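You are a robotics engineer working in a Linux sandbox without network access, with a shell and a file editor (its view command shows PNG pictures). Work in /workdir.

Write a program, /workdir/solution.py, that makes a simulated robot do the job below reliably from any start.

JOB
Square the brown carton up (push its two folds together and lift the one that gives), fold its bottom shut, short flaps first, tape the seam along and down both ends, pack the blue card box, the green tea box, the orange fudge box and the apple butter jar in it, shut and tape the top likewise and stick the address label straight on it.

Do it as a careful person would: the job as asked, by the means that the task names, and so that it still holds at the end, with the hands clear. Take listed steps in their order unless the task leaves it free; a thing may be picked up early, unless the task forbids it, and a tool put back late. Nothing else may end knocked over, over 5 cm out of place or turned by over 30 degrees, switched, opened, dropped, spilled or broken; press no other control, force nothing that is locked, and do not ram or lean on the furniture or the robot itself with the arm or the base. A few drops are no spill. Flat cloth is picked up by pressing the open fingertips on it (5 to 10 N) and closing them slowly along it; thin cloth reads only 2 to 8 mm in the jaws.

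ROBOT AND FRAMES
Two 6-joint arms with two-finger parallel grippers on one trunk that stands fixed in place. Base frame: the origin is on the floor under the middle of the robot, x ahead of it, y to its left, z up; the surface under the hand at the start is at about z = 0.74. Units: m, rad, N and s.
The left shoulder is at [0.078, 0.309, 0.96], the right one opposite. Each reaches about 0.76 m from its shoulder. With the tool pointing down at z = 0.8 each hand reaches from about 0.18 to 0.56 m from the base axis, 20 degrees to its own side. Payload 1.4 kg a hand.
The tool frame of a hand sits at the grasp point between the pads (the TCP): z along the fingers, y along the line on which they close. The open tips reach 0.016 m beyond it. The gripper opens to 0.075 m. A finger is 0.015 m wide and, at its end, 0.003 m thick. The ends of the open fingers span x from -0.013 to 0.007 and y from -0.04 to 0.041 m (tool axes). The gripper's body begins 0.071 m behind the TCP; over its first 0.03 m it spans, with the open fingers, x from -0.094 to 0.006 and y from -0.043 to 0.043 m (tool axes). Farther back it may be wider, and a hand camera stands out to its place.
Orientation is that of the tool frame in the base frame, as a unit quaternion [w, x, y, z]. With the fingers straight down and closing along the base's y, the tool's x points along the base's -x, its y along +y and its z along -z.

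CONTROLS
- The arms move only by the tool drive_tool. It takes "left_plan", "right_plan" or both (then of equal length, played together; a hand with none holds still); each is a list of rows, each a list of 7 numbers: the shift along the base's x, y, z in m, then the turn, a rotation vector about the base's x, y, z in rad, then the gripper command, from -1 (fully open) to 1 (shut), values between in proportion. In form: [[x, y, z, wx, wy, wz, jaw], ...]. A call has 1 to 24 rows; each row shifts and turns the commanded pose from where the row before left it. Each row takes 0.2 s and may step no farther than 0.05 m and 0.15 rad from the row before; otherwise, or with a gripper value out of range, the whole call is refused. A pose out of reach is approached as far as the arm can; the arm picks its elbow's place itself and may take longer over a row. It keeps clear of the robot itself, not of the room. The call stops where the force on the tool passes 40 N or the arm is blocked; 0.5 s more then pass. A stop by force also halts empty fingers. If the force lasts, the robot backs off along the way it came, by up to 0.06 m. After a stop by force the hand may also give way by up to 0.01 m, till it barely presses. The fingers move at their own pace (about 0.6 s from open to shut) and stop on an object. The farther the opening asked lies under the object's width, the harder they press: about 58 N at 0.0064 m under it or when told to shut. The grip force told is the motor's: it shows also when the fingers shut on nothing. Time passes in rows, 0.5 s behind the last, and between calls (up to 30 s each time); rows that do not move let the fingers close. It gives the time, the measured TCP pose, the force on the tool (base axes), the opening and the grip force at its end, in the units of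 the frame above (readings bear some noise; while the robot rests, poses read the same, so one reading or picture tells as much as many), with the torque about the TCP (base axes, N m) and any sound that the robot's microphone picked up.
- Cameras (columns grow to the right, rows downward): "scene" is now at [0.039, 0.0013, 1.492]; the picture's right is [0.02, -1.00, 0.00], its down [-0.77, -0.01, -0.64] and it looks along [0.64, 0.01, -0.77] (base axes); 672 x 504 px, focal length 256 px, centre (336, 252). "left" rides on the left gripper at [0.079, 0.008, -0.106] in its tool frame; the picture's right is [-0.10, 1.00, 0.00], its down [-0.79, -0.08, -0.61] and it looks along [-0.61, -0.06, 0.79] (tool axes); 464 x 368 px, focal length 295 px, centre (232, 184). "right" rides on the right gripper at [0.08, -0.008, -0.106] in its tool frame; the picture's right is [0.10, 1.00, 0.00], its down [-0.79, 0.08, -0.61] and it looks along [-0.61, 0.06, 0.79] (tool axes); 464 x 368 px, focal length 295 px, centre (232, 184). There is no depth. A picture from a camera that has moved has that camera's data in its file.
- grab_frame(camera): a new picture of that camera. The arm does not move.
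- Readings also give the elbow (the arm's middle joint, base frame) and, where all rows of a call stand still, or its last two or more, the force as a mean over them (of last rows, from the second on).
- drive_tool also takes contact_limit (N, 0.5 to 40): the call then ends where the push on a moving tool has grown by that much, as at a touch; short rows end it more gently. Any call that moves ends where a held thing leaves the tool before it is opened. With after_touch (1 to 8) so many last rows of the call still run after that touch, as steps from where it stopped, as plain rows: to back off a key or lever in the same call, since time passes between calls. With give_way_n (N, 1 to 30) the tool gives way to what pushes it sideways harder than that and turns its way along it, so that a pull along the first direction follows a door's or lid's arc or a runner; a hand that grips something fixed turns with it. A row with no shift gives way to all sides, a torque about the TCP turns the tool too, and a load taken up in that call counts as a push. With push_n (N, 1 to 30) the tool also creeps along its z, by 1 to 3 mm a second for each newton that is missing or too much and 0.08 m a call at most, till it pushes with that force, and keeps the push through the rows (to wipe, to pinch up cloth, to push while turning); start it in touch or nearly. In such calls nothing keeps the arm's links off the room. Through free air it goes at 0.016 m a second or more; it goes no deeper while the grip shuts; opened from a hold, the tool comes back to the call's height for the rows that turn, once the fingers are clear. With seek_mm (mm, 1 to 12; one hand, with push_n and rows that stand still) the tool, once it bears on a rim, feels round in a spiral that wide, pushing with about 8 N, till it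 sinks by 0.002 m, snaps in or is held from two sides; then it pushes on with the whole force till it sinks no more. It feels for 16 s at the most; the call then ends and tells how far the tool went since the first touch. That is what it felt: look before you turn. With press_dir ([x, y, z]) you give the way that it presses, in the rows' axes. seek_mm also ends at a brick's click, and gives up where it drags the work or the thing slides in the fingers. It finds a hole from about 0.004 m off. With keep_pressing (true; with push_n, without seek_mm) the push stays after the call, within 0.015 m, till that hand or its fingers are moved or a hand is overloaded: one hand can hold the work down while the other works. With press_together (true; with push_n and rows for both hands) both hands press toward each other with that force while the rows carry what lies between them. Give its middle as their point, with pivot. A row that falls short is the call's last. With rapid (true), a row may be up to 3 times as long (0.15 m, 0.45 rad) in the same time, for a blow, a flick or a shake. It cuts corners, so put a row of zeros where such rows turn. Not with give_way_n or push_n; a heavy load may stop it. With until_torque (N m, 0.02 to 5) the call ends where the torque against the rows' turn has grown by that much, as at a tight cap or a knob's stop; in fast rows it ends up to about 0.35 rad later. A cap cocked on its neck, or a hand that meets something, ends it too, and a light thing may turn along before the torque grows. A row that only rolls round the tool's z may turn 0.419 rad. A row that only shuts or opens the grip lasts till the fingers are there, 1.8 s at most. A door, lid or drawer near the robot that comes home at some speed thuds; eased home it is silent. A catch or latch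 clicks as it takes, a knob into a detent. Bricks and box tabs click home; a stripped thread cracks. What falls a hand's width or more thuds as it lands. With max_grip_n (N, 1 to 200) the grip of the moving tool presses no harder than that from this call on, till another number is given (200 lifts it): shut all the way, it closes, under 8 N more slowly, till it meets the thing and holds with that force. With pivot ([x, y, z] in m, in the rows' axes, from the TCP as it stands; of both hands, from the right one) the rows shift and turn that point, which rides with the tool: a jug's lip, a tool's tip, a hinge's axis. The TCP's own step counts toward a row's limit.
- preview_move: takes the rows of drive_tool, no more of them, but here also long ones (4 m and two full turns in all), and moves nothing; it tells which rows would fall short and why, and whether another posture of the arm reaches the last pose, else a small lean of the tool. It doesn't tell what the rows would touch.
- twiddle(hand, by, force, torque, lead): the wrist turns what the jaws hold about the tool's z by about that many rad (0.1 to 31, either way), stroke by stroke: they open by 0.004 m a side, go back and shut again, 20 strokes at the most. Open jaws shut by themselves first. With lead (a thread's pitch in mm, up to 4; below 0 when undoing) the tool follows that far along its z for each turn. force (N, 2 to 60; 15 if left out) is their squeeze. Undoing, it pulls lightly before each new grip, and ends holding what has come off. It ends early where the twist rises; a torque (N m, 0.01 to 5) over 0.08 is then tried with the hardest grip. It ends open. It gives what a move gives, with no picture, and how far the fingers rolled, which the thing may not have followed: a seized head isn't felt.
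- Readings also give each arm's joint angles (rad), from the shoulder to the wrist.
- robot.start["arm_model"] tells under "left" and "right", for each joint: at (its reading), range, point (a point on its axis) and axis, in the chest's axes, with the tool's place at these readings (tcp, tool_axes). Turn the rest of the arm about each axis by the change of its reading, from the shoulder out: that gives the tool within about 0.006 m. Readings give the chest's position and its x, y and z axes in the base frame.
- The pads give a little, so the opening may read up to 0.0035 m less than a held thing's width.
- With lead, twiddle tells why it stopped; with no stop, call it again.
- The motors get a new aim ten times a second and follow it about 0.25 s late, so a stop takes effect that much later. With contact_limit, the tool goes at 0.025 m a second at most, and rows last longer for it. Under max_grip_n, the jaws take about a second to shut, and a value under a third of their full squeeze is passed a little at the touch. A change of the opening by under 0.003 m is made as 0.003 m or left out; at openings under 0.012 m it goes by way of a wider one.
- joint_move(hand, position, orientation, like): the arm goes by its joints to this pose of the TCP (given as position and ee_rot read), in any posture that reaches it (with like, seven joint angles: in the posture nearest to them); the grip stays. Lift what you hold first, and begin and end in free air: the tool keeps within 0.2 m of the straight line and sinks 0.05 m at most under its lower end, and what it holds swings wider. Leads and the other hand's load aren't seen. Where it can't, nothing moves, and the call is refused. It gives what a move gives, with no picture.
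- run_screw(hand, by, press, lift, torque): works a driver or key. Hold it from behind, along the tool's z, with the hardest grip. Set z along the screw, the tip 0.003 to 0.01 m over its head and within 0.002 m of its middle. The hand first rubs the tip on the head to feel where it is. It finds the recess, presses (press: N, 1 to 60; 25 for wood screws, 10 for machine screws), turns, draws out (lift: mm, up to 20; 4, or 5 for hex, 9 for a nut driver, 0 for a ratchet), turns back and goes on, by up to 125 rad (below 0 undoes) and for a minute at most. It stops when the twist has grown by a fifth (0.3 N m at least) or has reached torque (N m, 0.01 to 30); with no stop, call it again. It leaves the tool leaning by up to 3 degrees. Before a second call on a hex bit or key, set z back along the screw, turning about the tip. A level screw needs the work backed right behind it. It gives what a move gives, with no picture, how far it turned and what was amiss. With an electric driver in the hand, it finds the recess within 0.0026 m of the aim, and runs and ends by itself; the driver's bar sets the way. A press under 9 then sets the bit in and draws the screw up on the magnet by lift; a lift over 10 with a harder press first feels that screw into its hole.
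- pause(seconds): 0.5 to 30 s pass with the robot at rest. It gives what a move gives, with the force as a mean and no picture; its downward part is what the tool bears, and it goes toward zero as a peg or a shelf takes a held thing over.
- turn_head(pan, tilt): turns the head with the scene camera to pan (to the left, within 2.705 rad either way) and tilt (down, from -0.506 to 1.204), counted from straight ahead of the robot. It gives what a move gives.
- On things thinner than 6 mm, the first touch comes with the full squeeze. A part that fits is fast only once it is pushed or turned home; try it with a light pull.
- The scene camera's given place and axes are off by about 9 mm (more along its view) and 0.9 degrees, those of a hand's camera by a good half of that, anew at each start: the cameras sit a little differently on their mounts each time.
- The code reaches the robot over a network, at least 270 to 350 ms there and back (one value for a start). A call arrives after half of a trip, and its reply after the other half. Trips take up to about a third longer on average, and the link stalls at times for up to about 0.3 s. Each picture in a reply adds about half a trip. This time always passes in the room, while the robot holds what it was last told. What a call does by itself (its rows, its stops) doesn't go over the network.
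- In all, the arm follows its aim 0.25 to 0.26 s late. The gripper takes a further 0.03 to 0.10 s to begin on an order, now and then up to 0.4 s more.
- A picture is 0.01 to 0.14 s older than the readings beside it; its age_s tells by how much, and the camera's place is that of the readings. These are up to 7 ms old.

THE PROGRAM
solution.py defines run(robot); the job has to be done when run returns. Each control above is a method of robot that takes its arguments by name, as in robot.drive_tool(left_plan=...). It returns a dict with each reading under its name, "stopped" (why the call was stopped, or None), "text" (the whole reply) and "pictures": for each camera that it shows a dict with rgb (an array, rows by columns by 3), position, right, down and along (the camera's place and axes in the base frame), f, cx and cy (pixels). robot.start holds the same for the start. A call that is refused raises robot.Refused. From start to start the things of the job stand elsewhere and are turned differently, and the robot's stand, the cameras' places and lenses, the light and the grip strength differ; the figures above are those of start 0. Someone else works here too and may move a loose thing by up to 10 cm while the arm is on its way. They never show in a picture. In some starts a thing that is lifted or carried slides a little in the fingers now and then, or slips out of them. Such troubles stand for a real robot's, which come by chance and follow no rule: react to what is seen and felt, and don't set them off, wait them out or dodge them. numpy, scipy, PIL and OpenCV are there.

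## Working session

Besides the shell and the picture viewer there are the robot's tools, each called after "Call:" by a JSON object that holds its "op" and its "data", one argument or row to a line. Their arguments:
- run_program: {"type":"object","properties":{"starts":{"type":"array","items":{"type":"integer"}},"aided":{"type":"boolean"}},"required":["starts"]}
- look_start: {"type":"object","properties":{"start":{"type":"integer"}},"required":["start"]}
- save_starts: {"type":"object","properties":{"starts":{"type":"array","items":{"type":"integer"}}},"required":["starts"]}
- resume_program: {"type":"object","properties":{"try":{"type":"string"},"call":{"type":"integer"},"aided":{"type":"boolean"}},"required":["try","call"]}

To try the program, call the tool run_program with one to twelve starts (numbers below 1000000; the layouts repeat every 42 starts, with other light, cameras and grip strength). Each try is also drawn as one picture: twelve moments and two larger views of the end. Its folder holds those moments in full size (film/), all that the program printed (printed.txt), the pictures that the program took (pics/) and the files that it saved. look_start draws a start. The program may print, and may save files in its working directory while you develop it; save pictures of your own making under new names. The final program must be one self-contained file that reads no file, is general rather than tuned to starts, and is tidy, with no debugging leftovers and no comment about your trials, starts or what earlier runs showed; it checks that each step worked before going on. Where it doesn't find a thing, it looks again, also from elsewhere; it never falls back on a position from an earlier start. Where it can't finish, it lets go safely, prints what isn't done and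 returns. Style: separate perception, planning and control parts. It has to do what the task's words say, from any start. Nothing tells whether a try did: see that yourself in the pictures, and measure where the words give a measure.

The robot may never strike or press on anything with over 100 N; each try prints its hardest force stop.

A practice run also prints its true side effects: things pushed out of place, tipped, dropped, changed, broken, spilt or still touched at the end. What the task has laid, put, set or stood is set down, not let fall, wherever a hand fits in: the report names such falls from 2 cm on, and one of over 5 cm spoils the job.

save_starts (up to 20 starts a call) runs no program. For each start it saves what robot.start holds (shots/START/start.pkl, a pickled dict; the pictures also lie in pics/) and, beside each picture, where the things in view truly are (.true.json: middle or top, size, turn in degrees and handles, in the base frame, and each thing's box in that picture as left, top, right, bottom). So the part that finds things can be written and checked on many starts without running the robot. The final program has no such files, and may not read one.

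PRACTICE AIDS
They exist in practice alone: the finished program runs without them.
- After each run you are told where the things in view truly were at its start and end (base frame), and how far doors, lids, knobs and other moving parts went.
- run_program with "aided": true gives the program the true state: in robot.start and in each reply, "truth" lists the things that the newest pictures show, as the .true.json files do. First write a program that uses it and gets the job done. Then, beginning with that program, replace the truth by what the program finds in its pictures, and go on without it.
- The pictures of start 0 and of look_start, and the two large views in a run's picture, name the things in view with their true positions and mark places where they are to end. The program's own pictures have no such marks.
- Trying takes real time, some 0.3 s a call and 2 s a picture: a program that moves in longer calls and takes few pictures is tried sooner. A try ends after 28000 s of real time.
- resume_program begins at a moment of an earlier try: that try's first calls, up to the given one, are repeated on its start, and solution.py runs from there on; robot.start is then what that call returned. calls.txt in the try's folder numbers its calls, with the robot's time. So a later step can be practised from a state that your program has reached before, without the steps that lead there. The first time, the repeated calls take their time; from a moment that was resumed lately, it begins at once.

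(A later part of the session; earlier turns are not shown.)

```bash
cd /workdir && cat src/80_job.py
```

```text
# ======================================================================================
# The job
# ======================================================================================

class Job:
    """The steps of the job. Each looks, acts and checks, and can be begun again after a setback."""

    TRIES = 3
    GOODS_GRIP, LABEL_GRIP = 12, 20

    def __init__(self, robot):
        self.driver = Driver(robot)
        self.eye = Eye(self.driver)
        self.scene = self.places = self.gun_home = None
        self.holding = False                    # whether the left hand holds the flaps down
        self.way_back = {}                      # for each hand, the path on which to put down what it holds

    def steps(self):
        return {'find the things': self.survey,
                'make room': self.make_room,
                'bring the carton within reach': self.drag,
                'square the carton': self.square,
                'stand it bottom up': lambda: self.stand(self.places.upturned),
                'fold the bottom shut': lambda: self.fold(self.places.upturned),
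                'tape the bottom': self.tape,
                'lay it on its side': self.tumble,
                'stand it upright': lambda: self.stand(self.places.upright),
                **{f'pack the {name}': lambda name=name: self.pack(name) for name in STOWAGE},
                'fold the top shut': lambda: self.fold(self.places.upright),
                'tape the top': self.tape,
                'stick the label on': self.label,
                'put the tape gun back': lambda: self.slide_gun(self.gun_home)}

    def run(self):
        names = list(self.steps())
        for name, step in self.steps().items():
            if not self.attempt(name, step):
                print('Not done: ' + '; '.join(names[names.index(name):]) + '.')
                return
        self.park()
        print('The carton is packed, taped and labelled.')

    def attempt(self, name, step):
        for _ in range(self.TRIES):
            try:
                step()
                return True
            except Setback as setback:
                print(f'Trying to {name}: {setback}.')
                self.recover()
        return False

    def recover(self):
        """Put down what the hands hold, let go and get clear."""
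        driver = self.driver
        if self.holding:
            self.holding, self.scene.carton = False, replace(self.scene.carton, **SPRUNG)
        for arm in (RIGHT, LEFT):
            for action in (lambda: driver.relax(arm), lambda: self.put_down(arm), lambda: driver.back_off(arm),
                           lambda: self.park(arm)):
                try:
                    action()
                except Setback as setback:
                    print(f'Getting the {arm.name} hand clear: {setback}.')

    def room(self, *without):
        return self.scene.room(*without) if self.scene else UNKNOWN_ROOM

    def park(self, *arms):
        for arm in arms or (RIGHT, LEFT):
            if np.abs(self.driver.joints(arm) - Arm.PARKED).max() > 0.15:
                self.driver.travel(posture(arm, Arm.PARKED), self.room())

    def go(self, *paths):
        for path in paths:
            self.driver.travel(path, self.room())

    def look(self, *shapes, **free):
        """Find the carton with the arms out of the way."""
        self.park()
        return self.eye.carton(shapes or [self.scene.carton], **free)

    def survey(self):
        self.park()
        self.eye.calibrate()
        self.scene = self.eye.survey()
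        self.places = choose_places(self.scene)

    # ---- Carrying ----

    def pick_up(self, thing, take, lift, width, force):
        """Take a thing that reads so wide in the jaws and lift it."""
        driver, arm = self.driver, take.arm
        self.go(take)
        self.eye.confirm(thing, arm if isinstance(thing, Good) else None)
        driver.follow(take, step=0.012, every=4, steer=[arm], guard=0.02)
        driver.settle(arm)
        self.way_back[arm] = lift[:1] + replace(take[-1:], gaps=0, held=lift.held), take[::-1]
        if abs(driver.grip(arm, 0, force) - width) > 0.008:
            raise Setback(f'the {thing.name} is not in the jaws')
        driver.relax(arm)
        if isinstance(thing, Gun):
            driver.load[arm] = Gun.WEIGHT, driver.pose(arm).local(thing.frame.place(Gun.CENTRE))
        driver.follow(lift)
        if abs(driver.gap(arm) - width) > 0.008:
            raise Setback(f'the {thing.name} has slipped')

    def put_down(self, arm, *paths, without=()):
        """Set down what a hand holds, at the end of the given way or else where it was taken."""
        driver = self.driver
        if arm not in self.way_back:
            return
        lower, leave = paths or self.way_back[arm]
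        if driver.gap(arm) > 0.01:
            if length(driver.where(arm, NIL) - lower.tcp()[-1]) > 0.03:
                driver.travel(lower, self.room(*without))
            driver.follow(lower.shifted(0.004 * UP), step=0.012, every=4, steer=[arm])
            driver.follow(replace(lower[-1:], pushes=downward(4)), step=0.004)
            driver.load[arm] = None
            driver.relax(arm)
        driver.load[arm] = None
        del self.way_back[arm]
        driver.grip(arm, leave.gaps[0])
        driver.follow(leave[1:].shifted(NIL, held=None), step=0.015)

    def move(self, good, target, plan):
        take, lift, lower, leave = plan
        self.pick_up(good, take, lift, good.size[1], self.GOODS_GRIP)
        self.put_down(take.arm, lower, leave, without=[good])
        self.scene.goods[good.name] = target
        self.park()
        self.scene.goods[good.name] = self.eye.thing(target)

    def slide_gun(self, target):
        driver, scene = self.driver, self.scene
        self.park()
        gun = scene.gun = self.eye.thing(scene.gun)
        if gun.apart(target) < 0.02 and abs(gun.yaw - target.yaw) < 6:
            return
        take, slide, leave = plan_gun_slide(gun, target, self.room(gun))
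        self.go(take)
        self.eye.confirm(gun)
        driver.follow(take, step=0.012, every=4, steer=[RIGHT], guard=0.02)
        driver.settle(RIGHT)
        if abs(driver.grip(RIGHT, 0) - Gun.HANDLE) > 0.008:
            driver.grip(RIGHT, GUN_GAP)
            raise Setback('the tape gun is not in the jaws')
        driver.follow(slide, step=0.012, every=6, steer=[RIGHT])
        driver.relax(RIGHT)
        driver.grip(RIGHT, GUN_GAP)
        driver.follow(leave[1:])
        scene.gun = target
        self.park()
        gun = scene.gun = self.eye.thing(target)
        if gun.apart(target) > 0.03 or abs(gun.yaw - target.yaw) > 12:
            raise Setback('the tape gun is not at its place')

    def make_room(self):
        scene = self.scene
        self.park()
        for name in sorted(scene.goods, key=lambda name: -scene.goods[name].y):
            if self.places.in_the_way(scene.goods[name]):
                good = scene.goods[name] = self.eye.thing(scene.goods[name])
                self.move(good, *plan_clearing(good, scene, self.places))
        self.gun_home = self.gun_home or scene.gun
        self.park_gun()

    def park_gun(self):
        driver, scene = self.driver, self.scene
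        for _ in range(4):
            self.park()
            gun = scene.gun = self.eye.thing(scene.gun)
            try:
                target = plan_gun_parking(scene, self.places)[0]
            except Setback:
                behind, pull = plan_gun_pull(gun, self.room(gun))
                self.go(behind)
                self.eye.confirm(gun)
                driver.follow(behind, step=0.012, every=4, steer=[RIGHT], guard=0.02)
                driver.follow(pull, step=0.008)
            else:
                return None if target is gun else self.slide_gun(target)
        raise Setback('the tape gun is out of reach')

    # ---- Erecting ----

    def drag(self):
        driver, target = self.driver, self.places.flat
        for _ in range(4):
            flat = self.look()
            if flat.apart(target) < 0.012 and abs(flat.yaw - target.yaw) < 4:
                return
            path, = plan_drag(flat, target, self.room(flat))
            self.go(path)
            self.eye.confirm(flat)
            driver.follow(path[:3], step=0.01)
            driver.follow(path[3:-2], step=0.01, every=5, press=[RIGHT])
            driver.relax(RIGHT)
            driver.follow(path[-2:])
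            self.scene.carton = target
        raise Setback('the carton does not slide to its place')

    def square(self):
        driver = self.driver
        flat = self.look(shear=4) if self.scene.carton.shear > 5 else self.look()
        land, nudge, pin, leave, meet, arc, back = plan_squaring(flat, self.room(flat))
        self.go(land, meet)
        self.eye.confirm(flat)
        driver.follow(land[:2], step=0.01, every=3, steer=[LEFT])
        driver.follow(land[2:], step=0.003)
        table = (driver.where(LEFT)[2] - TABLE_Z + 0.001) * UP
        driver.follow(nudge[:1].shifted(table))
        driver.settle(LEFT, within=0.001)
        driver.follow(nudge[1:].shifted(table), step=0.004, every=1, steer=[LEFT])
        driver.follow(pin.shifted(table - driver.error(LEFT) * (1, 1, 0)), step=0.004)
        ahead = flat.frame.along(0.008, 0, 0)
        driver.follow(meet[:3].shifted(ahead), step=0.01, every=3, steer=[RIGHT])
        driver.follow(meet[3:].shifted(ahead), step=0.003)
        across = flat.frame.along(0, 1, 0)
        felt = ahead - across * (driver.error(RIGHT) @ across - 0.002)
        driver.follow(arc[:6].shifted(felt), step=0.008)
        self.eye.confirm(flat)
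        driver.follow(arc[6:].shifted(felt), step=0.012)
        driver.pause(15)
        driver.follow(back.shifted(felt))
        driver.relax(LEFT)
        driver.follow(leave.shifted(table), step=0.01)
        self.scene.carton = replace(flat, shear=90)
        tube = self.look(*[replace(flat, shear=shear) for shear in (2, 45, 90)], shear=4)
        if not 83 < tube.shear < 98:
            raise Setback('the carton is not square')

    def stand(self, target):
        driver, tube = self.driver, self.look()
        enter, hook, pinch, carry, land, leave = by_either_hand(
            lambda arm: plan_raising(arm, tube, target, self.room(tube)))
        arm = enter.arm
        self.go(enter)
        self.eye.confirm(tube)
        driver.follow(enter, step=0.012, every=3, steer=[arm], guard=0.015)
        driver.follow(hook, step=0.015)
        driver.follow(pinch)
        driver.grip(arm, 0)
        driver.follow(carry, step=0.015, every=6, steer=[arm])
        driver.follow(land, step=0.008, every=5, steer=[arm])
        driver.relax(arm)
        driver.grip(arm, OPEN)
        driver.follow(leave, step=0.015)
        self.scene.carton = replace(target, shear=tube.shear)
        if not self.look(self.scene.carton, tube, shear=2).standing:
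            raise Setback('the carton does not stand')

    def clamp(self, plan):
        """Take the carton by its ends through a plan's moves."""
        driver = self.driver
        clamps, moves, releases = (plan.paths[i::3] for i in range(3))
        self.go(*clamps)
        self.eye.confirm(self.scene.carton)
        driver.follow(*[path[:2] for path in clamps], step=0.015)
        driver.settle(*ARMS)
        driver.follow(*[path[2:] for path in clamps], step=0.006)
        driver.follow(*moves, step=0.008)
        driver.follow(*releases, step=0.01)

    def tumble(self):
        carton, target = self.look(), self.places.lying
        self.clamp(plan_tumble(carton, target, self.room(carton)))
        self.scene.carton = target
        if self.look(target, carton).standing:
            raise Setback('the carton has not gone over')

    # ---- Sealing ----

    def steady(self, target):
        """Hold the open carton at its place with the right hand; tell the way to let go of it."""
        driver, carton = self.driver, self.look()
        target = replace(carton, x=target.x, y=target.y, yaw=target.yaw)
        take, slide, turn, leave = plan_steadying(carton, target, self.room(carton))
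        self.go(take)
        self.eye.confirm(carton)
        driver.follow(take, step=0.012, every=3, steer=[RIGHT], guard=0.015)
        driver.settle(RIGHT)
        if not 0.001 < driver.grip(RIGHT, 0) < 0.007:
            raise Setback('the flap is not in the jaws')
        driver.follow(slide, step=0.01, every=6, steer=[RIGHT])
        driver.follow(turn, step=0.012, every=4, steer=[RIGHT])
        self.eye.carton([replace(target, shear=90, right=45)])
        return leave

    def push_flap(self, path, **options):
        """Fold a flap while the other hand takes up the push."""
        held = self.driver.key[other(path.arm)]
        brace = replace(held, pushes=held.pushes - path.pushes * (1, 1, 0))
        self.driver.follow(path, brace, step=0.014, every=1, guard=0.025, **options)
        self.driver.key[held.arm] = held

    def fold(self, place):
        """Fold the short flaps, then the long ones; the left hand is left holding them down."""
        let_go = self.steady(place)
        driver, scene, carton = self.driver, self.scene, self.scene.carton
        room = self.room(carton)
        left_in, left_fold, left_hold, right_in, right_fold, bend, right_out = plan_short_flaps(
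            carton, room, driver.here(RIGHT))
        near_in, near_fold, near_hold, near_out, far_in, far_fold, hold = plan_long_flaps(carton, room, left_hold)
        self.go(left_in)
        driver.follow(left_in, step=0.015)
        driver.settle(LEFT, within=0.002)
        self.push_flap(left_fold, steer=ARMS)
        driver.follow(left_hold, step=0.004, guard=0.03)
        scene.carton = replace(carton, left=90)
        driver.relax(RIGHT)
        driver.follow(let_go, step=0.008)
        self.go(right_in)
        driver.follow(right_in, step=0.015)
        driver.follow(right_fold, step=0.014, every=1, steer=[RIGHT], guard=0.025)
        driver.follow(bend, step=0.014, every=1, steer=[RIGHT])
        driver.settle(RIGHT, within=0.004, tries=3)
        driver.pause(8)
        driver.relax(RIGHT)
        driver.follow(right_out)
        scene.carton = replace(carton, left=90, right=90)
        self.go(near_in)
        self.eye.confirm(carton)
        driver.follow(near_in, step=0.015)
        self.push_flap(near_fold, steer=[RIGHT])
        driver.follow(near_hold, step=0.004)
        scene.carton = replace(scene.carton, near=90)
        driver.relax(LEFT)
        driver.follow(far_in, step=0.012, every=3, steer=[LEFT])
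        self.push_flap(far_fold, steer=[LEFT])
        driver.follow(hold, step=0.004, guard=0.02)
        self.holding, scene.carton = True, replace(scene.carton, far=90)
        driver.relax(RIGHT)
        driver.follow(near_out)

    def hold_flaps(self):
        """Get the gun ready and press the folded flaps down again."""
        scene = self.scene
        self.park()
        self.park_gun()
        carton = self.look(scene.carton, replace(scene.carton, **SHUT))
        hold, = plan_holding(carton, self.room(carton))
        self.go(hold)
        self.eye.confirm(carton)
        self.driver.follow(hold[:2], step=0.012)
        self.driver.settle(LEFT)
        self.driver.follow(hold[2:], step=0.004, every=3, steer=[LEFT], guard=0.03)
        self.holding, scene.carton = True, replace(carton, **SHUT)

    def tape(self):
        driver, scene = self.driver, self.scene
        if not self.holding:
            self.hold_flaps()
        self.park(RIGHT)
        view = self.eye.view()
        carton, gun = self.eye.carton([scene.carton], view), self.eye.thing(scene.gun, view)
        scene.gun = gun
        take, lift = plan_gun_lift(gun, self.room(gun))
        room = self.room(gun, carton)
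        showing = plan_taping(carton, GUN_GRASP, room).paths[0]
        self.pick_up(gun, take, lift, Gun.HANDLE, 200)
        driver.travel(showing, self.room(gun))
        approach, wall, corner, first, second, over, down, leave, press = plan_taping(carton, self.eye.gun_grasp(view), room)
        driver.follow(approach, step=0.012, every=3, steer=[RIGHT])
        self.eye.confirm(carton)
        for path, pressing in ((wall, True), (corner, False), (first, True)):
            driver.follow(path, step=0.007, every=2, **{'press' if pressing else 'steer': [RIGHT]})
        self.holding = False
        driver.relax(LEFT)
        driver.back_off(LEFT)
        driver.travel(press, self.room(gun))
        driver.follow(press, step=0.008)
        driver.heard.clear()
        for path, pressing in ((second, True), (over, False), (down, True)):
            driver.follow(path, step=0.007, every=2, **{'press' if pressing else 'steer': [RIGHT]})
        driver.relax(RIGHT)
        driver.follow(leave, step=0.015)
        driver.relax(LEFT)
        driver.follow(press[:1].shifted(NIL))
        self.put_down(RIGHT, without=[gun])
        self.look()

    # ---- Packing and labelling ----

    def pack(self, name):
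        driver, scene = self.driver, self.scene
        carton = self.look()
        good = scene.goods[name] = self.eye.thing(scene.goods[name])
        try:
            plan = plan_packing(good, carton, self.room(good, carton))
        except Setback:
            self.move(good, *plan_passing(good, scene))
            good = scene.goods[name]
            plan = plan_packing(good, carton, self.room(good, carton))
        take, lift, way_in, way_out = plan
        self.pick_up(good, take, lift, good.size[1], self.GOODS_GRIP)
        self.put_down(RIGHT, way_in, way_out, without=[good])
        del scene.goods[name]
        self.eye.confirm(carton, RIGHT)

    def label(self):
        driver, scene = self.driver, self.scene
        carton = self.look()
        feeder = scene.feeder = self.eye.thing(scene.feeder)
        take, draw, lay, leave, hold, rub, off = plan_labelling(feeder, carton, self.room(feeder, carton))
        self.go(take)
        self.eye.confirm(feeder, LEFT)
        driver.follow(take[:2])
        driver.settle(LEFT)
        driver.follow(take[2:], step=0.008, every=2, steer=[LEFT])
        driver.grip(LEFT, 0, self.LABEL_GRIP)
        driver.follow(draw, step=0.01)
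        self.go(lay)
        self.eye.confirm(carton, LEFT)
        driver.follow(lay, step=0.008, every=2, steer=[LEFT])
        self.go(hold)
        driver.follow(hold, step=0.008)
        driver.grip(LEFT, leave.gaps[0])
        driver.follow(leave, step=0.01)
        driver.follow(rub, step=0.012, every=4, press=[RIGHT])
        driver.relax(RIGHT)
        driver.follow(off)
        self.look()


def run(robot):
    Job(robot).run()
```

```bash
cd /workdir && cat src/60_scripts.py
```

```text
# ======================================================================================
# Planning: the moves of each step
# ======================================================================================

UNKNOWN_ROOM = Room([BASE.box((0.1, -1, 0), (1.2, 1, 0.83)), BASE.box((0.56, -0.6, 0), (1.2, 0.1, 1.02))], [])


def posture(arm, joints):
    return Path(arm, *arm.chain(joints)[:2], spot=NIL)


def showing_postures(arm, view, room):
    """Postures in which the shut fingers' tip is seen, clear of the arm, against a plain ground."""
    random = np.random.default_rng(0)
    tips = random.uniform((0.24, -0.2, 0.86), (0.52, 0.42, 1.0), (12000, 3)) * (1, arm.side, 1) + (0, -0.1, 0)
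    turns = Rotation.random(len(tips), random).as_matrix()
    joints, margin = arm.solve(tips - turns @ TIP, turns)
    fine = (margin > 0.15) & (turns[:, 2, 2] < 0) & view.plain()[view.pixels(tips)]
    joints, rays = joints[fine], (view.origin - tips[fine]) / length(view.origin - tips[fine])[:, None]
    centres, radii = arm.balls(joints)
    apart = length(np.cross(centres - tips[fine, None], rays[:, None])) - radii
    return joints[(apart[:, FINGER_BALLS:].min(1) > 0.022) & (room.clearance(arm, joints) > 0.04)]


def tilted(lean, left=0.0, roll=0.0):
    """Tool axes: straight down, rolled, then tilted to point to the left and away from the robot."""
    return Ry(-lean) @ Rx(left) @ Rz(roll) @ DOWN


def downward(force):
    return vectors(0, 0, -np.asarray(force))


def plan_drag(flat, target, room):
    """Slide the flat carton under the open fingertips."""
    spin, lean = choices(range(-90, 91, 30), (-10, 0, 10))
    frames = flat.toward(target, V(0, 0, 0, 0.25, 0.5, 0.75, 1, 1, 1))
    heights = V(0.06, 0.016, 0.008, 0.008, 0.008, 0.008, 0.008, 0.016, 0.06)
    path = Path(RIGHT, vectors(-0.01, -0.08, heights), Rz(spin) @ tilted(lean), OPEN,
                downward(10 * (heights < 0.01))).within(frames)
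    points = frames.place(flat.frame.local(flat.points())[:, None])
    space = room.space(points).min(0)
    if space.min() < min(space[0], space[-1], 0.01) - 0.002:
        raise Setback('there is no room to slide the carton')
    return choose((lean / 15) ** 2 + (spin / 150) ** 2, (room, path)) + Plan(moved=[points])


def plan_squaring(flat, room, most=140):
    """The left fingertip pins the ledge of the lower flap; the right one pushes the far fold up."""
    lead = -Carton.WALL / 2 - Carton.FLAP
    lean, left, y = choices((25, 21), (-10, -25, -40), (-0.02, 0.015))
    turn = tilted(lean, left, -90)

    def pin(ahead, heights, pushes=NIL):
        return room, Path(LEFT, vectors(lead + np.array(ahead), y, heights), turn, 0, pushes).within(flat.frame)
    plan = choose((25 - lean) / 5 + (left + 10) ** 2 / 900 + 30 * (y + 0.02),
                  pin(-0.015, V(0.06, 0.006, 0), downward([0, 0, 8])),
                  pin([-0.012, -0.008, 0.012], 0.006),
                  pin([0.012], 0.003, V(1, 0, -10)),
                  pin([0.012, -0.01, -0.01], V(0.007, 0.03, 0.07)))

    lean, roll = choices((0, -8, 8, 16), (0, -25, 25))
    shared = room.beside(plan.paths[2])

    def fold(shear, clear=0.0, force=0.0):
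        over = ramp(shear, 100, 130)
        y = -0.11 - 0.16 * cosd(shear) - 0.0035 * sind(shear) + over * 0.015 * cosd(shear) - 0.002 * (1 - over)
        z = 0.0035 + 0.16 * sind(shear) - 0.0035 * cosd(shear) - over * 0.015 * sind(shear) - 0.012 * (1 - over)
        points = vectors(lead + 0.02 + 0.06 * over, y - clear, np.maximum(z, 0) + np.maximum(clear - 0.015, 0) * 3)
        return shared, Path(RIGHT, points, tilted(lean, 22, roll), 0, vectors(0, force, 0)).within(flat.frame)
    start = flat.shear if flat.shear > 12 else 0.0
    arc = np.r_[start + V(2, 5, 8, 12, 16), np.arange(start + 22, most, 8), most]
    plan += choose((lean / 10) ** 2 + (roll / 25) ** 2,
                   fold(start, V(0.035, 0.015, 0.011, -0.004), V(0, 0, 0, 6 if start == 0 else 0)),
                   fold(arc, 0, np.interp(arc, (0, 20, 60), (6, 5, 1.5))),
                   fold(np.r_[np.linspace(most, 75, 7), 75], V(0, 0, 0, 0, 0, 0, 0, 0.025)))
    return plan + sweep(room, np.vstack([replace(flat, shear=shear).points() for shear in (2, 60, 100, most)]))


def plan_raising(arm, tube, target, room):
    """Hook the upper lead flap of the lying carton, pinch it and stand the carton on its tail."""
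    tail = Carton.WALL / 2 + (2 * Carton.CARD if tube.tail_shut else Carton.FLAP)
    high = Carton.WIDE + Carton.CARD
    askew, first, last, along = choices((0, 25, 38, 50), (30, 40), (88, 81), (0, 0.04))
    hinge = vectors(-tail - Carton.WALL / 2, arm.side * along, high - Carton.CARD / 2)
    turn = Rz(-arm.side * askew) @ tilted(90, 0, -90 * arm.side)

    def tipped(angles, shares, lift=0.0):
        """Frames on the edge on which the carton stands."""
        frames = tube.toward(target, shares)
        return frames.child(vectors(tail * (1 - shares) - high / 2 * shares, 0, lift), Ry(angles))

    def phase(angles, shares, lift=0.0, over=0.0, back=0.0, gap=OPEN):
        """The hand tips from its first to its last pitch; beyond that the flap bends."""
        edge = tipped(angles, shares, lift).place(hinge) + tipped(np.minimum(angles, last), shares).along(-Carton.FLAP, 0, 0)
        points = vectors(0.012, 0, over) - np.asarray(back)[..., None] * turn[..., 2]
        return room, Path(arm, points, turn, gap, spot=NIL).within(Frame(edge, tipped(np.clip(angles, first, last), shares).axes))
    parts = np.linspace(0, 1, 7)
    plan = choose((askew / 55) ** 2 + (first - 30) / 25 + (88 - last) / 7 + 12 * along,
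                  phase(0, 0, over=V(0.02, 0.025), back=V(0.06, 0)),
                  phase(first * parts, 0, over=0.036),
                  phase(first, 0, over=0.036 * (1 - parts), gap=OPEN * (1 - parts)),
                  phase(first + (last - first) * parts, parts, 0.004 + 0.006 * (parts > 0), gap=0),
                  phase(last + (90 - last) * parts, 1, 0.004 - 0.01 * parts, gap=0),
                  phase(90, 1, over=0.012, back=V(0, 0.045)))
    shares = V(0, 0, 0.3, 0.6, 1, 1)
    body = tube.frame.child(V(tail, 0, 0)).local(tube.points())
    return plan + sweep(room, tipped(V(15, 35, 45, 55, 70, 90), shares).place(body[:, None]))


def plan_ends(frames, room, rise=0.05):
    """Clamp the carton's end walls between the edges of the outer pads and take it through frames."""
    plan = Plan()
    first, last = (Frame(frames.origin[i], frames.axes[i]) for i in (0, -1))
    for arm in ARMS:
        inward, lean = choices((35, 28, 42), range(-10, 61, 10))

        def phase(frame, out, up=0.0, force=0.0):
            return room, Path(arm, vectors(0, arm.side * (Carton.LONG / 2 + 0.0018 + out), up),
                              tilted(lean, -arm.side * inward), OPEN, vectors(0, -arm.side * force, 0.13 * force),
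                              (0, arm.side * OPEN / 2, 0.014)).within(frame)
        plan += choose((inward - 35) ** 2 / 100 + (lean / 70) ** 2,
                       phase(first, V(0.03, 0.015, 0, 0), V(rise, 0, 0, 0), V(0, 0, 0, 5)),
                       phase(frames, 0, 0, 5),
                       phase(last, V(0, 0.015, 0.03), V(0, 0, rise)))
        room = room.beside(plan.paths[1])
    return plan


def plan_tumble(carton, tube, room):
    """Lift the carton by its upper near corners, so that it swings over, and lay it on its far wall."""
    angles = np.arange(0, 91, 7.5)
    shares = ramp(angles, 5, 45)
    half = (Carton.WIDE + Carton.CARD) / 2
    lift = np.interp(angles, (0, 15, 40, 50, 85, 90), (0, 0.01, 0.01, -0.003, -0.003, 0))
    pivots = carton.toward(tube, shares).child(
        vectors(half * (1 - shares) - (Carton.WALL / 2 + Carton.FLAP) * shares, 0, lift))
    tipped = pivots.child(NIL, Ry(angles))
    grips = Frame(tipped.at(0.022 - 2 * half, 0, carton.rim.origin[2] - TABLE_Z - 0.02), pivots.axes)
    body = carton.frame.child(V(half, 0, 0)).local(carton.points())
    return plan_ends(grips, room) + sweep(room, tipped.place(body[:, None]))


def plan_shift(carton, target, room):
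    """Slide the shut carton along the table."""
    frames = carton.toward(target, np.linspace(0, 1, 5))
    return (plan_ends(frames.child(V(0, 0, carton.rim.origin[2] - TABLE_Z - 0.025)), room)
            + sweep(room, frames.place(carton.frame.local(carton.points())[:, None])))


def flap_keys(outward, angles, lever, along, clear=0.005, force=1.0):
    """Points, in the rim's frame, and pushes of a fingertip behind the flap on the given side."""
    short = outward[1] != 0
    hinge = outward * (Carton.LONG if short else Carton.WIDE) / 2 - short * 0.004 * UP
    angles, lever, along, clear, force = (np.asarray(value, float)[..., None]
                                          for value in (angles, lever, along, clear, force))
    blade, back = cosd(angles) * UP - sind(angles) * outward, cosd(angles) * outward + sind(angles) * UP
    moment = (0.12 + 0.1 * np.radians(angles)) * (1 if short else 1.5) * ramp(angles, -3, 12)
    push = force * moment / lever * (0.15 * ramp(angles, 90, 60) * blade - back)    # lest the tip slide to the hinge
    return hinge + along * np.abs(np.cross(outward, UP)) + lever * blade + clear * back, push


NEAR, FAR, TO_LEFT, TO_RIGHT = V(-1, 0, 0), V(1, 0, 0), V(0, 1, 0), V(0, -1, 0)


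def plan_steadying(carton, target, room):
    """The right hand pinches its short flap, slides the carton to its place and folds the flap half way.

    That keeps the carton square; pushed on its flaps alone, it would fold flat again.
    """
    lean, along, most = choices((15, 5, 25), (0, -0.02, 0.02), (48, 40))
    frames = carton.toward(target, np.linspace(0, 1, 4)).child(carton.frame.local(carton.rim.origin))

    def phase(rim, angle, gap, rise=0.0):
        flap = rim.child(V(0, -Carton.LONG / 2, -0.004), Rx(-angle))
        return Path(RIGHT, vectors(along, 0, Carton.FLAP - 0.011 + rise), tilted(lean), gap, spot=NIL).within(flap)
    boxes = replace(target, near=0, far=0).boxes()
    placed = room.touching(*boxes[:5], boxes[6])
    return (choose(((lean - 15) / 20) ** 2 + (48 - most) / 4,
                   (room.touching(*carton.boxes()), phase(carton.rim, carton.right, 0.06, V(0.045, 0))),
                   (room, phase(frames, carton.right, 0)),
                   (placed, phase(target.rim, most * np.linspace(0.25, 1, 4), 0)),
                   (placed, phase(target.rim, most * V(0.7, 0.6), 0.03, V(0, 0.045))))
            + sweep(room, frames.place(carton.rim.local(carton.points())[:, None])))


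HOLD_GAP = 0.056


def plan_short_flaps(carton, room, *beside):
    """The left hand, astride the far flap, folds its short flap and holds it; the right bends its one well over."""
    rim, boxes = carton.rim, replace(carton, near=0, far=0).boxes()
    room = room.touching(*boxes[:4], boxes[4])
    askew, last = choices((0, -7, 7), (70, 64))

    def left(angle, clear=0.004, force=1.0, outside=0.012, extra=NIL):
        lever = np.interp(angle, (0, 90), (0.062, 0.047))
        points, pushes = flap_keys(TO_LEFT, angle, lever, Carton.WIDE / 2 + outside - HOLD_GAP, clear, force)
        turn = Rz(askew) @ tilted(0, -60 - (last - 60) * ramp(angle, 0, 90), -90)
        return room.beside(*beside), Path(LEFT, points, turn, HOLD_GAP, pushes + extra, (0.003, -HOLD_GAP / 2, 0.016)).within(rim)
    angles = np.linspace(-6, 90, 11)
    plan = choose((askew / 7) ** 2 + (70 - last) / 4, left(V(-6, -6), V(0.045, 0.015)), left(angles),
                  left(V(102), force=0, outside=0.005, extra=downward(15)))

    lean, inward, upright, roll = choices((15, 30, 45), (45, 32, 20), (8, 18), (90, 70, 50))
    shared = room.touching(boxes[6]).beside(plan.paths[2])

    def right(angle, clear=0.005, force=1.0, shift=NIL):
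        share = np.interp(angle, (0, 90, 140), (0, 0.6, 1))
        lever = np.interp(angle, (100, 150), (0.055, 0.062))
        points, pushes = flap_keys(TO_RIGHT, angle, lever, share * (upright - 8) / 500, clear, force)
        turn = tilted(lean + (upright - lean) * share, inward + (10 - inward) * ramp(angle, 30, 140), roll)
        return shared, Path(RIGHT, points + shift, turn, 0, pushes).within(rim)
    return plan + choose((lean / 60) ** 2 + ((45 - inward) / 25) ** 2 + ((90 - roll) / 50) ** 2,
                         right(V(10, 10), V(0.025, 0.012), 0, shift=np.outer((0.04, 0), UP)),
                         right(angles[2:], force=ramp(angles[2:], 20, 45)),
                         right(np.arange(100, 157, 8)),
                         right(V(145, 125, 100, 80, 70), V(0.005, 0.005, 0.005, 0.005, 0.03), 0))


def plan_long_flaps(carton, room, *beside):
    """The right hand folds the near flap and stays astride its edge; the left folds the far one and holds both."""
    rim, boxes = carton.rim, replace(carton, far=0).boxes()
    angles = np.r_[-6, np.arange(0, 91, 10)]
    left_by, = choices((0, 10, -10, -20))
    shared = room.touching(*boxes[:4], boxes[6]).beside(*beside)

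    def right(angle, clear=0.003, force=1.0, extra=NIL, shift=NIL):
        lever = np.interp(angle, (30, 90), (0.063, 0.05))
        points, pushes = flap_keys(NEAR, angle, lever, np.interp(angle, (35, 90), (0.03, 0.0)), clear, force)
        return shared, Path(RIGHT, points + shift, Rz(left_by) @ tilted(45, 0, 90), OPEN, pushes + extra,
                            (0, -OPEN / 2, 0.016)).within(rim)
    plan = choose((left_by / 12) ** 2,
                  right(V(-6, -6), V(0.035, 0.015), shift=np.outer((0.04, 0), UP)),
                  right(angles),
                  right(V(90), 0.002, 0, downward(12)),
                  right(V(90, 90), V(0.01, 0.05), 0, shift=np.outer((0.005, 0.03), NEAR)))

    askew, left_by = choices((0, -15, 15, -30), (-48, -40, -56))
    shared = room.touching(*boxes[:4]).beside(plan.paths[2])

    def left(angle, clear=0.003, force=1.0, extra=NIL):
        points, pushes = flap_keys(FAR, angle, 0.057, 0.06, clear, force)
        return shared, Path(LEFT, points, Rz(askew) @ tilted(0, left_by, -90), HOLD_GAP,
                            pushes + extra, (0, HOLD_GAP / 2, 0.016)).within(rim)
    plan += choose((askew / 20) ** 2 + ((left_by + 48) / 12) ** 2,
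                   left(V(-6), 0.01), left(angles), left(V(90), 0.002, 0, downward(17)))
    hold = plan.paths[-1]
    plan.paths[-1] = replace(hold, points=hold.tcp() + hold.turns @ TIP, spot=TIP)
    return plan


def plan_holding(carton, room):
    """The left hand presses down the long flaps, which have sprung back."""
    askew, left_by = choices((0, -15, 15, -30), (-48, -40, -56))
    path = Path(LEFT, vectors(-0.002, 0.06, V(0.085, 0.05, 0.002)), Rz(askew) @ tilted(0, left_by, -90), HOLD_GAP,
                downward([0, 0, 17])).within(carton.rim)
    return choose((askew / 20) ** 2 + ((left_by + 48) / 12) ** 2, (room.touching(*carton.boxes()[:4]), path))


GUN_GRASP = Frame(V(-0.197, 0.0325, Gun.MIDDLE - 0.004), tilted(8, 0, 180))
GUN_GAP = 0.062


def in_hand(thing, grasp):
    """Points of a thing in the frame of the tool that has it by the given grasp."""
    return grasp.local(thing.frame.local(thing.points(0.06)))


def grasping(arm, frame, grasp, gap, *rises):
    """The tool at a grasp of the thing with the given frame, raised by each of the heights."""
    return Path(arm, grasp.origin, grasp.axes, gap, spot=NIL).within(frame).shifted(np.outer(rises, UP))


def plan_gun_lift(gun, room):
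    """Take the gun by its handle, as it is held for taping."""
    grasp = Frame(GUN_GRASP.origin[None, None], GUN_GRASP.axes)
    held = in_hand(gun, GUN_GRASP)
    return choose([0], (room.touching(*gun.boxes()[1:]), grasping(RIGHT, gun.frame, grasp, GUN_GAP, 0.09, 0)),
                  (room, replace(grasping(RIGHT, gun.frame, grasp, 0, 0.02, 0.1), held=held)))


def plan_gun_slide(gun, target, room):
    """Slide the gun along the table by its handle."""
    roll, lean = choices((0, 180), (10, 22, 35))
    grasp = Frame(GUN_GRASP.origin + vectors(-0.03 * (roll == 0), 0, 0), tilted(lean, 0, roll))
    frames = gun.toward(target, np.linspace(0, 1, 5))
    return (choose((lean / 30) ** 2, (room.touching(*gun.boxes()[1:]), grasping(RIGHT, gun.frame, grasp, GUN_GAP, 0.09, 0)),
                   (room, grasping(RIGHT, frames, grasp, 0, 0.002)),
                   (room, grasping(RIGHT, target.frame, grasp, GUN_GAP, 0, 0.09)))
            + sweep(room, frames.place(gun.frame.local(gun.points())[:, None])))


def plan_gun_pull(gun, room):
    """Reach over the handle of a gun that is too far off and draw it nearer."""
    lean, askew = choices((20, 30, 40, 50), (0, -15, 15))
    handle = gun.handle().at(0.03, 0, 0)
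    side = -np.sign(gun.frame.local(RIGHT.root)[1])
    turn = Rz(heading(handle - RIGHT.root) + askew) @ tilted(lean)
    across = side * (0.012 + sind(lean) / cosd(lean) * V(-0.01, 0.024, 0.024, 0.024, -0.01)
                     + V(0.014, 0.014, -0.05, -0.038, -0.038))
    path = Path(RIGHT, handle + gun.frame.along(0, across, V(0.045, -0.008, -0.008, -0.008, 0.045)), turn)
    return choose((lean / 30) ** 2 + (askew / 20) ** 2, (room.touching(*gun.boxes()), path[:, :2]), (room, path[:, 2:]))


def plan_taping(carton, grasp, room):
    """Roll the tape up the right wall, along the seam and down the left wall, where it is cut."""
    rim, top = carton.rim, replace(carton, near=90, right=90, far=90, left=90).boxes()[:8]
    wall = Carton.LONG / 2 + 0.015
    upright = np.array([(0, 0, -1), (0, -1, 0), (-1, 0, 0)], float)
    held = in_hand(Gun(0, 0, 0), grasp)
    room = room.touching(*top)
    last, = choices((55, 60))

    def phase(*keys):
        y, z, share, sideways, down = np.array(keys, float).T
        turn = Rx((last - 92) * share + 2) @ upright @ grasp.axes
        return room, Path(RIGHT, vectors(0, y, z), turn, 0, vectors(0, sideways, -down),
                          grasp.local(Gun.MIDDLE * UP), held).within(rim)
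    plan = choose((last - 55) / 10,
                  phase((-wall - 0.035, 0.03, 0, 0, 0), (-wall - 0.03, -0.05, 0, 0, 0), (-wall - 0.003, -0.055, 0, 0, 0)),
                  phase((-wall, -0.055, 0, 4.5, 0), (-wall, 0, 0, 4.5, 0)),
                  phase((-wall, 0.012, 0, 2.5, 0), (-wall, 0.02, 0, 2.5, 0), (-0.11, 0.02, 0, 0, 0),
                        (-0.11, 0.014, 0, 0, 5)),
                  phase((-0.03, 0.014, 0.05, 0, 5)),
                  phase((0.1, 0.014, 1, 0, 5)),
                  phase((0.118, 0.012, 1, 0, 3), (wall + 0.008, 0.008, 1, 0, 0), (wall + 0.008, -0.008, 1, 0, 0),
                        (wall, -0.008, 1, -4.5, 0)),
                  phase((wall, -0.055, 1, -4.5, 0)),
                  phase((wall + 0.012, -0.02, 1, 0, 0), (wall + 0.012, 0.05, 0.7, 0, 0), (-0.12, 0.06, 0, 0, 0)))

    toward, tilt, roll, y = choices((45, 30, 60, 75), (45, 60), range(0, 360, 45), (0.05, 0.02))
    press = Path(LEFT, vectors(0.06, y, V(0.035, 0.008, 0.002)), Rz(toward) @ tilted(-tilt, 0, roll), 0,
                 downward([0, 0, 20])).within(rim)
    gun = plan.paths[3] + plan.paths[4] + plan.paths[6]
    return plan + choose(10 * (0.05 - y) + (tilt - 45) / 50, (room.beside(gun.divided([4, 3]), plan.paths[7]), press))


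def good_grasp(good, spin, lean, left=0.0):
    depth = min(good.size[2] - 0.004, 0.022) - 0.03 * np.abs(sind(left)) * (good.size[2] < 0.03)
    turn = Rz(spin) @ tilted(lean, left)
    return Frame(vectors(0, 0, good.size[2] - depth) - turn @ TIP, turn)


def with_held(plan, good):
    """The plan of taking a good and carrying it, with the good in the hand on its middle paths."""
    take = plan.paths[0]
    held = Frame(take.tcp()[-1], take.turns[-1]).local(good.points(0.03))
    plan.paths[1:-1] = [replace(path, held=held) for path in plan.paths[1:-1]]
    return plan


def plan_move(arm, good, target, room):
    """Take a good across its width and set it down elsewhere. Jaws that come askew turn it square."""
    leans = (0, 15, 30, 45, -15, -30, -45)
    spin, lean, askew, left = (choices(range(0, 360, 30), leans, [0], [0]) if good.round
                               else choices((0, 180), leans, (0, -18, 18), (0, -8, 8)))
    meeting, grasp = good_grasp(good, spin + askew, lean, left), good_grasp(good, spin, lean, left)
    gap = min(OPEN, good.size[1] + 0.024)
    plan = choose((lean / 30) ** 2 + (askew / 12) ** 2 + (left / 6) ** 2,
                  (room, grasping(arm, good.frame, meeting, gap, 0.07, 0)),
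                  (room, grasping(arm, good.frame, meeting, 0, 0.07)),
                  (room, grasping(arm, target.frame, grasp, 0, 0.07, 0)),
                  (room, grasping(arm, target.frame, grasp, gap, 0, 0.07)))
    return with_held(plan, good) + sweep(room, target.points())


# Where each good goes: its side of the seam, its inner face's distance from it, and what it lies on.
STOWAGE = {'blue card box': (1, 0.007, None), 'green tea box': (-1, 0.012, None),
           'apple butter jar': (1, 0.012, 'blue card box'), 'orange fudge box': (-1, 0.014, 'green tea box')}
PACKING_LEAN = -12


def stowed(good, carton, along=0.02, tilt=0.0, inward=0.0):
    """The good's frame at its place in the carton, tilted about its inner lower edge."""
    side, inner, under = STOWAGE[good.name]
    floor = 2 * Carton.CARD + sum(below.size[2] for below in GOODS if below.name == under)
    edge = carton.frame.child(vectors(side * (inner - inward), along, floor), Ry(-side * tilt))
    return edge.child(V(side * good.size[1] / 2, 0, 0), Rz(-90))


def plan_stowing(good, carton, room):
    """The right hand, which fits the carton only lengthwise, sets in a good that it holds."""
    tilt, along = choices((14, 10, 18), (0.022, 0.015))
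    depth = carton.rim.origin[2] + Carton.FLAP + 0.022 - stowed(good, carton).origin[2]
    side = STOWAGE[good.name][0]
    place = stowed(good, carton, along, tilt * V(0, 0.6, 1, 1) + side * V(14, 0, 0, 0), V(0.036, 0.016, 0, 0))
    way_in = grasping(RIGHT, place, good_grasp(good, 0, PACKING_LEAN), 0, depth, 0.06, 0.02, 0)
    room = room.touching(*carton.boxes())
    return choose(((tilt - 14) / 8) ** 2 + (0.022 - along) * 30, (room, way_in),
                  (room, replace(way_in[:, ::-1], gaps=good.size[1] + 0.013)))


def plan_packing(good, carton, room):
    """Take a good from the table and stow it."""
    spin, = choices(range(0, 360, 30) if good.round else (0, 180))
    grasp, outside = good_grasp(good, spin, PACKING_LEAN), room.holding(*carton.boxes())
    plan = choose(0 * spin, (outside, grasping(RIGHT, good.frame, grasp, min(OPEN, good.size[1] + 0.024), 0.07, 0)),
                  (outside, grasping(RIGHT, good.frame, grasp, 0, 0.07)))
    return with_held(plan + plan_stowing(good, carton, room), good)


def plan_labelling(feeder, carton, room):
    """The left hand draws the label off and lays it along one half of the top; the right rubs it down."""
    rim, top = carton.rim.child(V(0, 0, Carton.CARD / 2)), carton.boxes()
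    askew, roll, half = choices((0, 15, -15, 30, -30, 45), (-90, 90), (-1, 1))
    hold = vectors(-LABEL[0] / 2 + 0.016, 0.018 * sind(askew) * 2, 0)

    def at_feeder(gap, back, up):
        turn = Rz(-askew) @ tilted(78, 0, roll)
        points = hold + vectors(-np.array(back) * cosd(askew), np.array(back) * sind(askew), up)
        return room.holding(*top).touching(feeder.boxes()[0]), Path(LEFT, points, turn, gap).within(feeder.label())

    def at_carton(gap, back, up):
        label = rim.child(vectors(0.038 * half, 0.008, 0), Rz(-90))
        points = hold + vectors(-np.array(back) * cosd(askew), np.array(back) * sind(askew), up)
        return (room.holding(feeder.boxes()[0]).touching(*top),
                Path(LEFT, points, Rz(-askew) @ tilted(68, 0, roll), gap).within(label))
    plan = choose((askew / 15) ** 2 + (roll > 0) / 2,
                  at_feeder(0.026, (0.05, 0.036, 0), (0.03, 0, 0)),
                  at_feeder(0, (0.01, 0.03, 0.05, 0.05), (0.003, 0.013, 0.043, 0.11)),
                  at_carton(0, (-0.014, -0.014, -0.008, -0.003, 0), (0.11, 0.068, 0.04, 0.02, 0.007)),
                  at_carton(0.009, (0, 0.03, 0.06), (0.011, 0.014, 0.06)))

    middle = np.sign(rim.local(plan.paths[2].points[-1])[0]) * 0.038
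    lean, roll = choices((30, 40, -30), (0, 45, 90, -45, -90))

    def rub(across, along, up, force):
        return Path(RIGHT, vectors(middle + np.array(across), along, up), tilted(lean, 15, roll), 0,
                    downward(force)).within(rim)
    room = room.holding(feeder.boxes()[0]).touching(*top)
    return plan + choose((lean / 60) ** 2, (room.beside(plan.paths[2][-1:]), rub(0, -0.025, (0.04, 0.006, 0), (0, 0, 8))),
                         (room, rub((0, 0.02, 0.02, -0.02, -0.02), (0.058, 0.058, -0.042, -0.042, 0.058), 0, 7)),
                         (room, rub(-0.02, 0.058, (0.005, 0.05), 0)))
```

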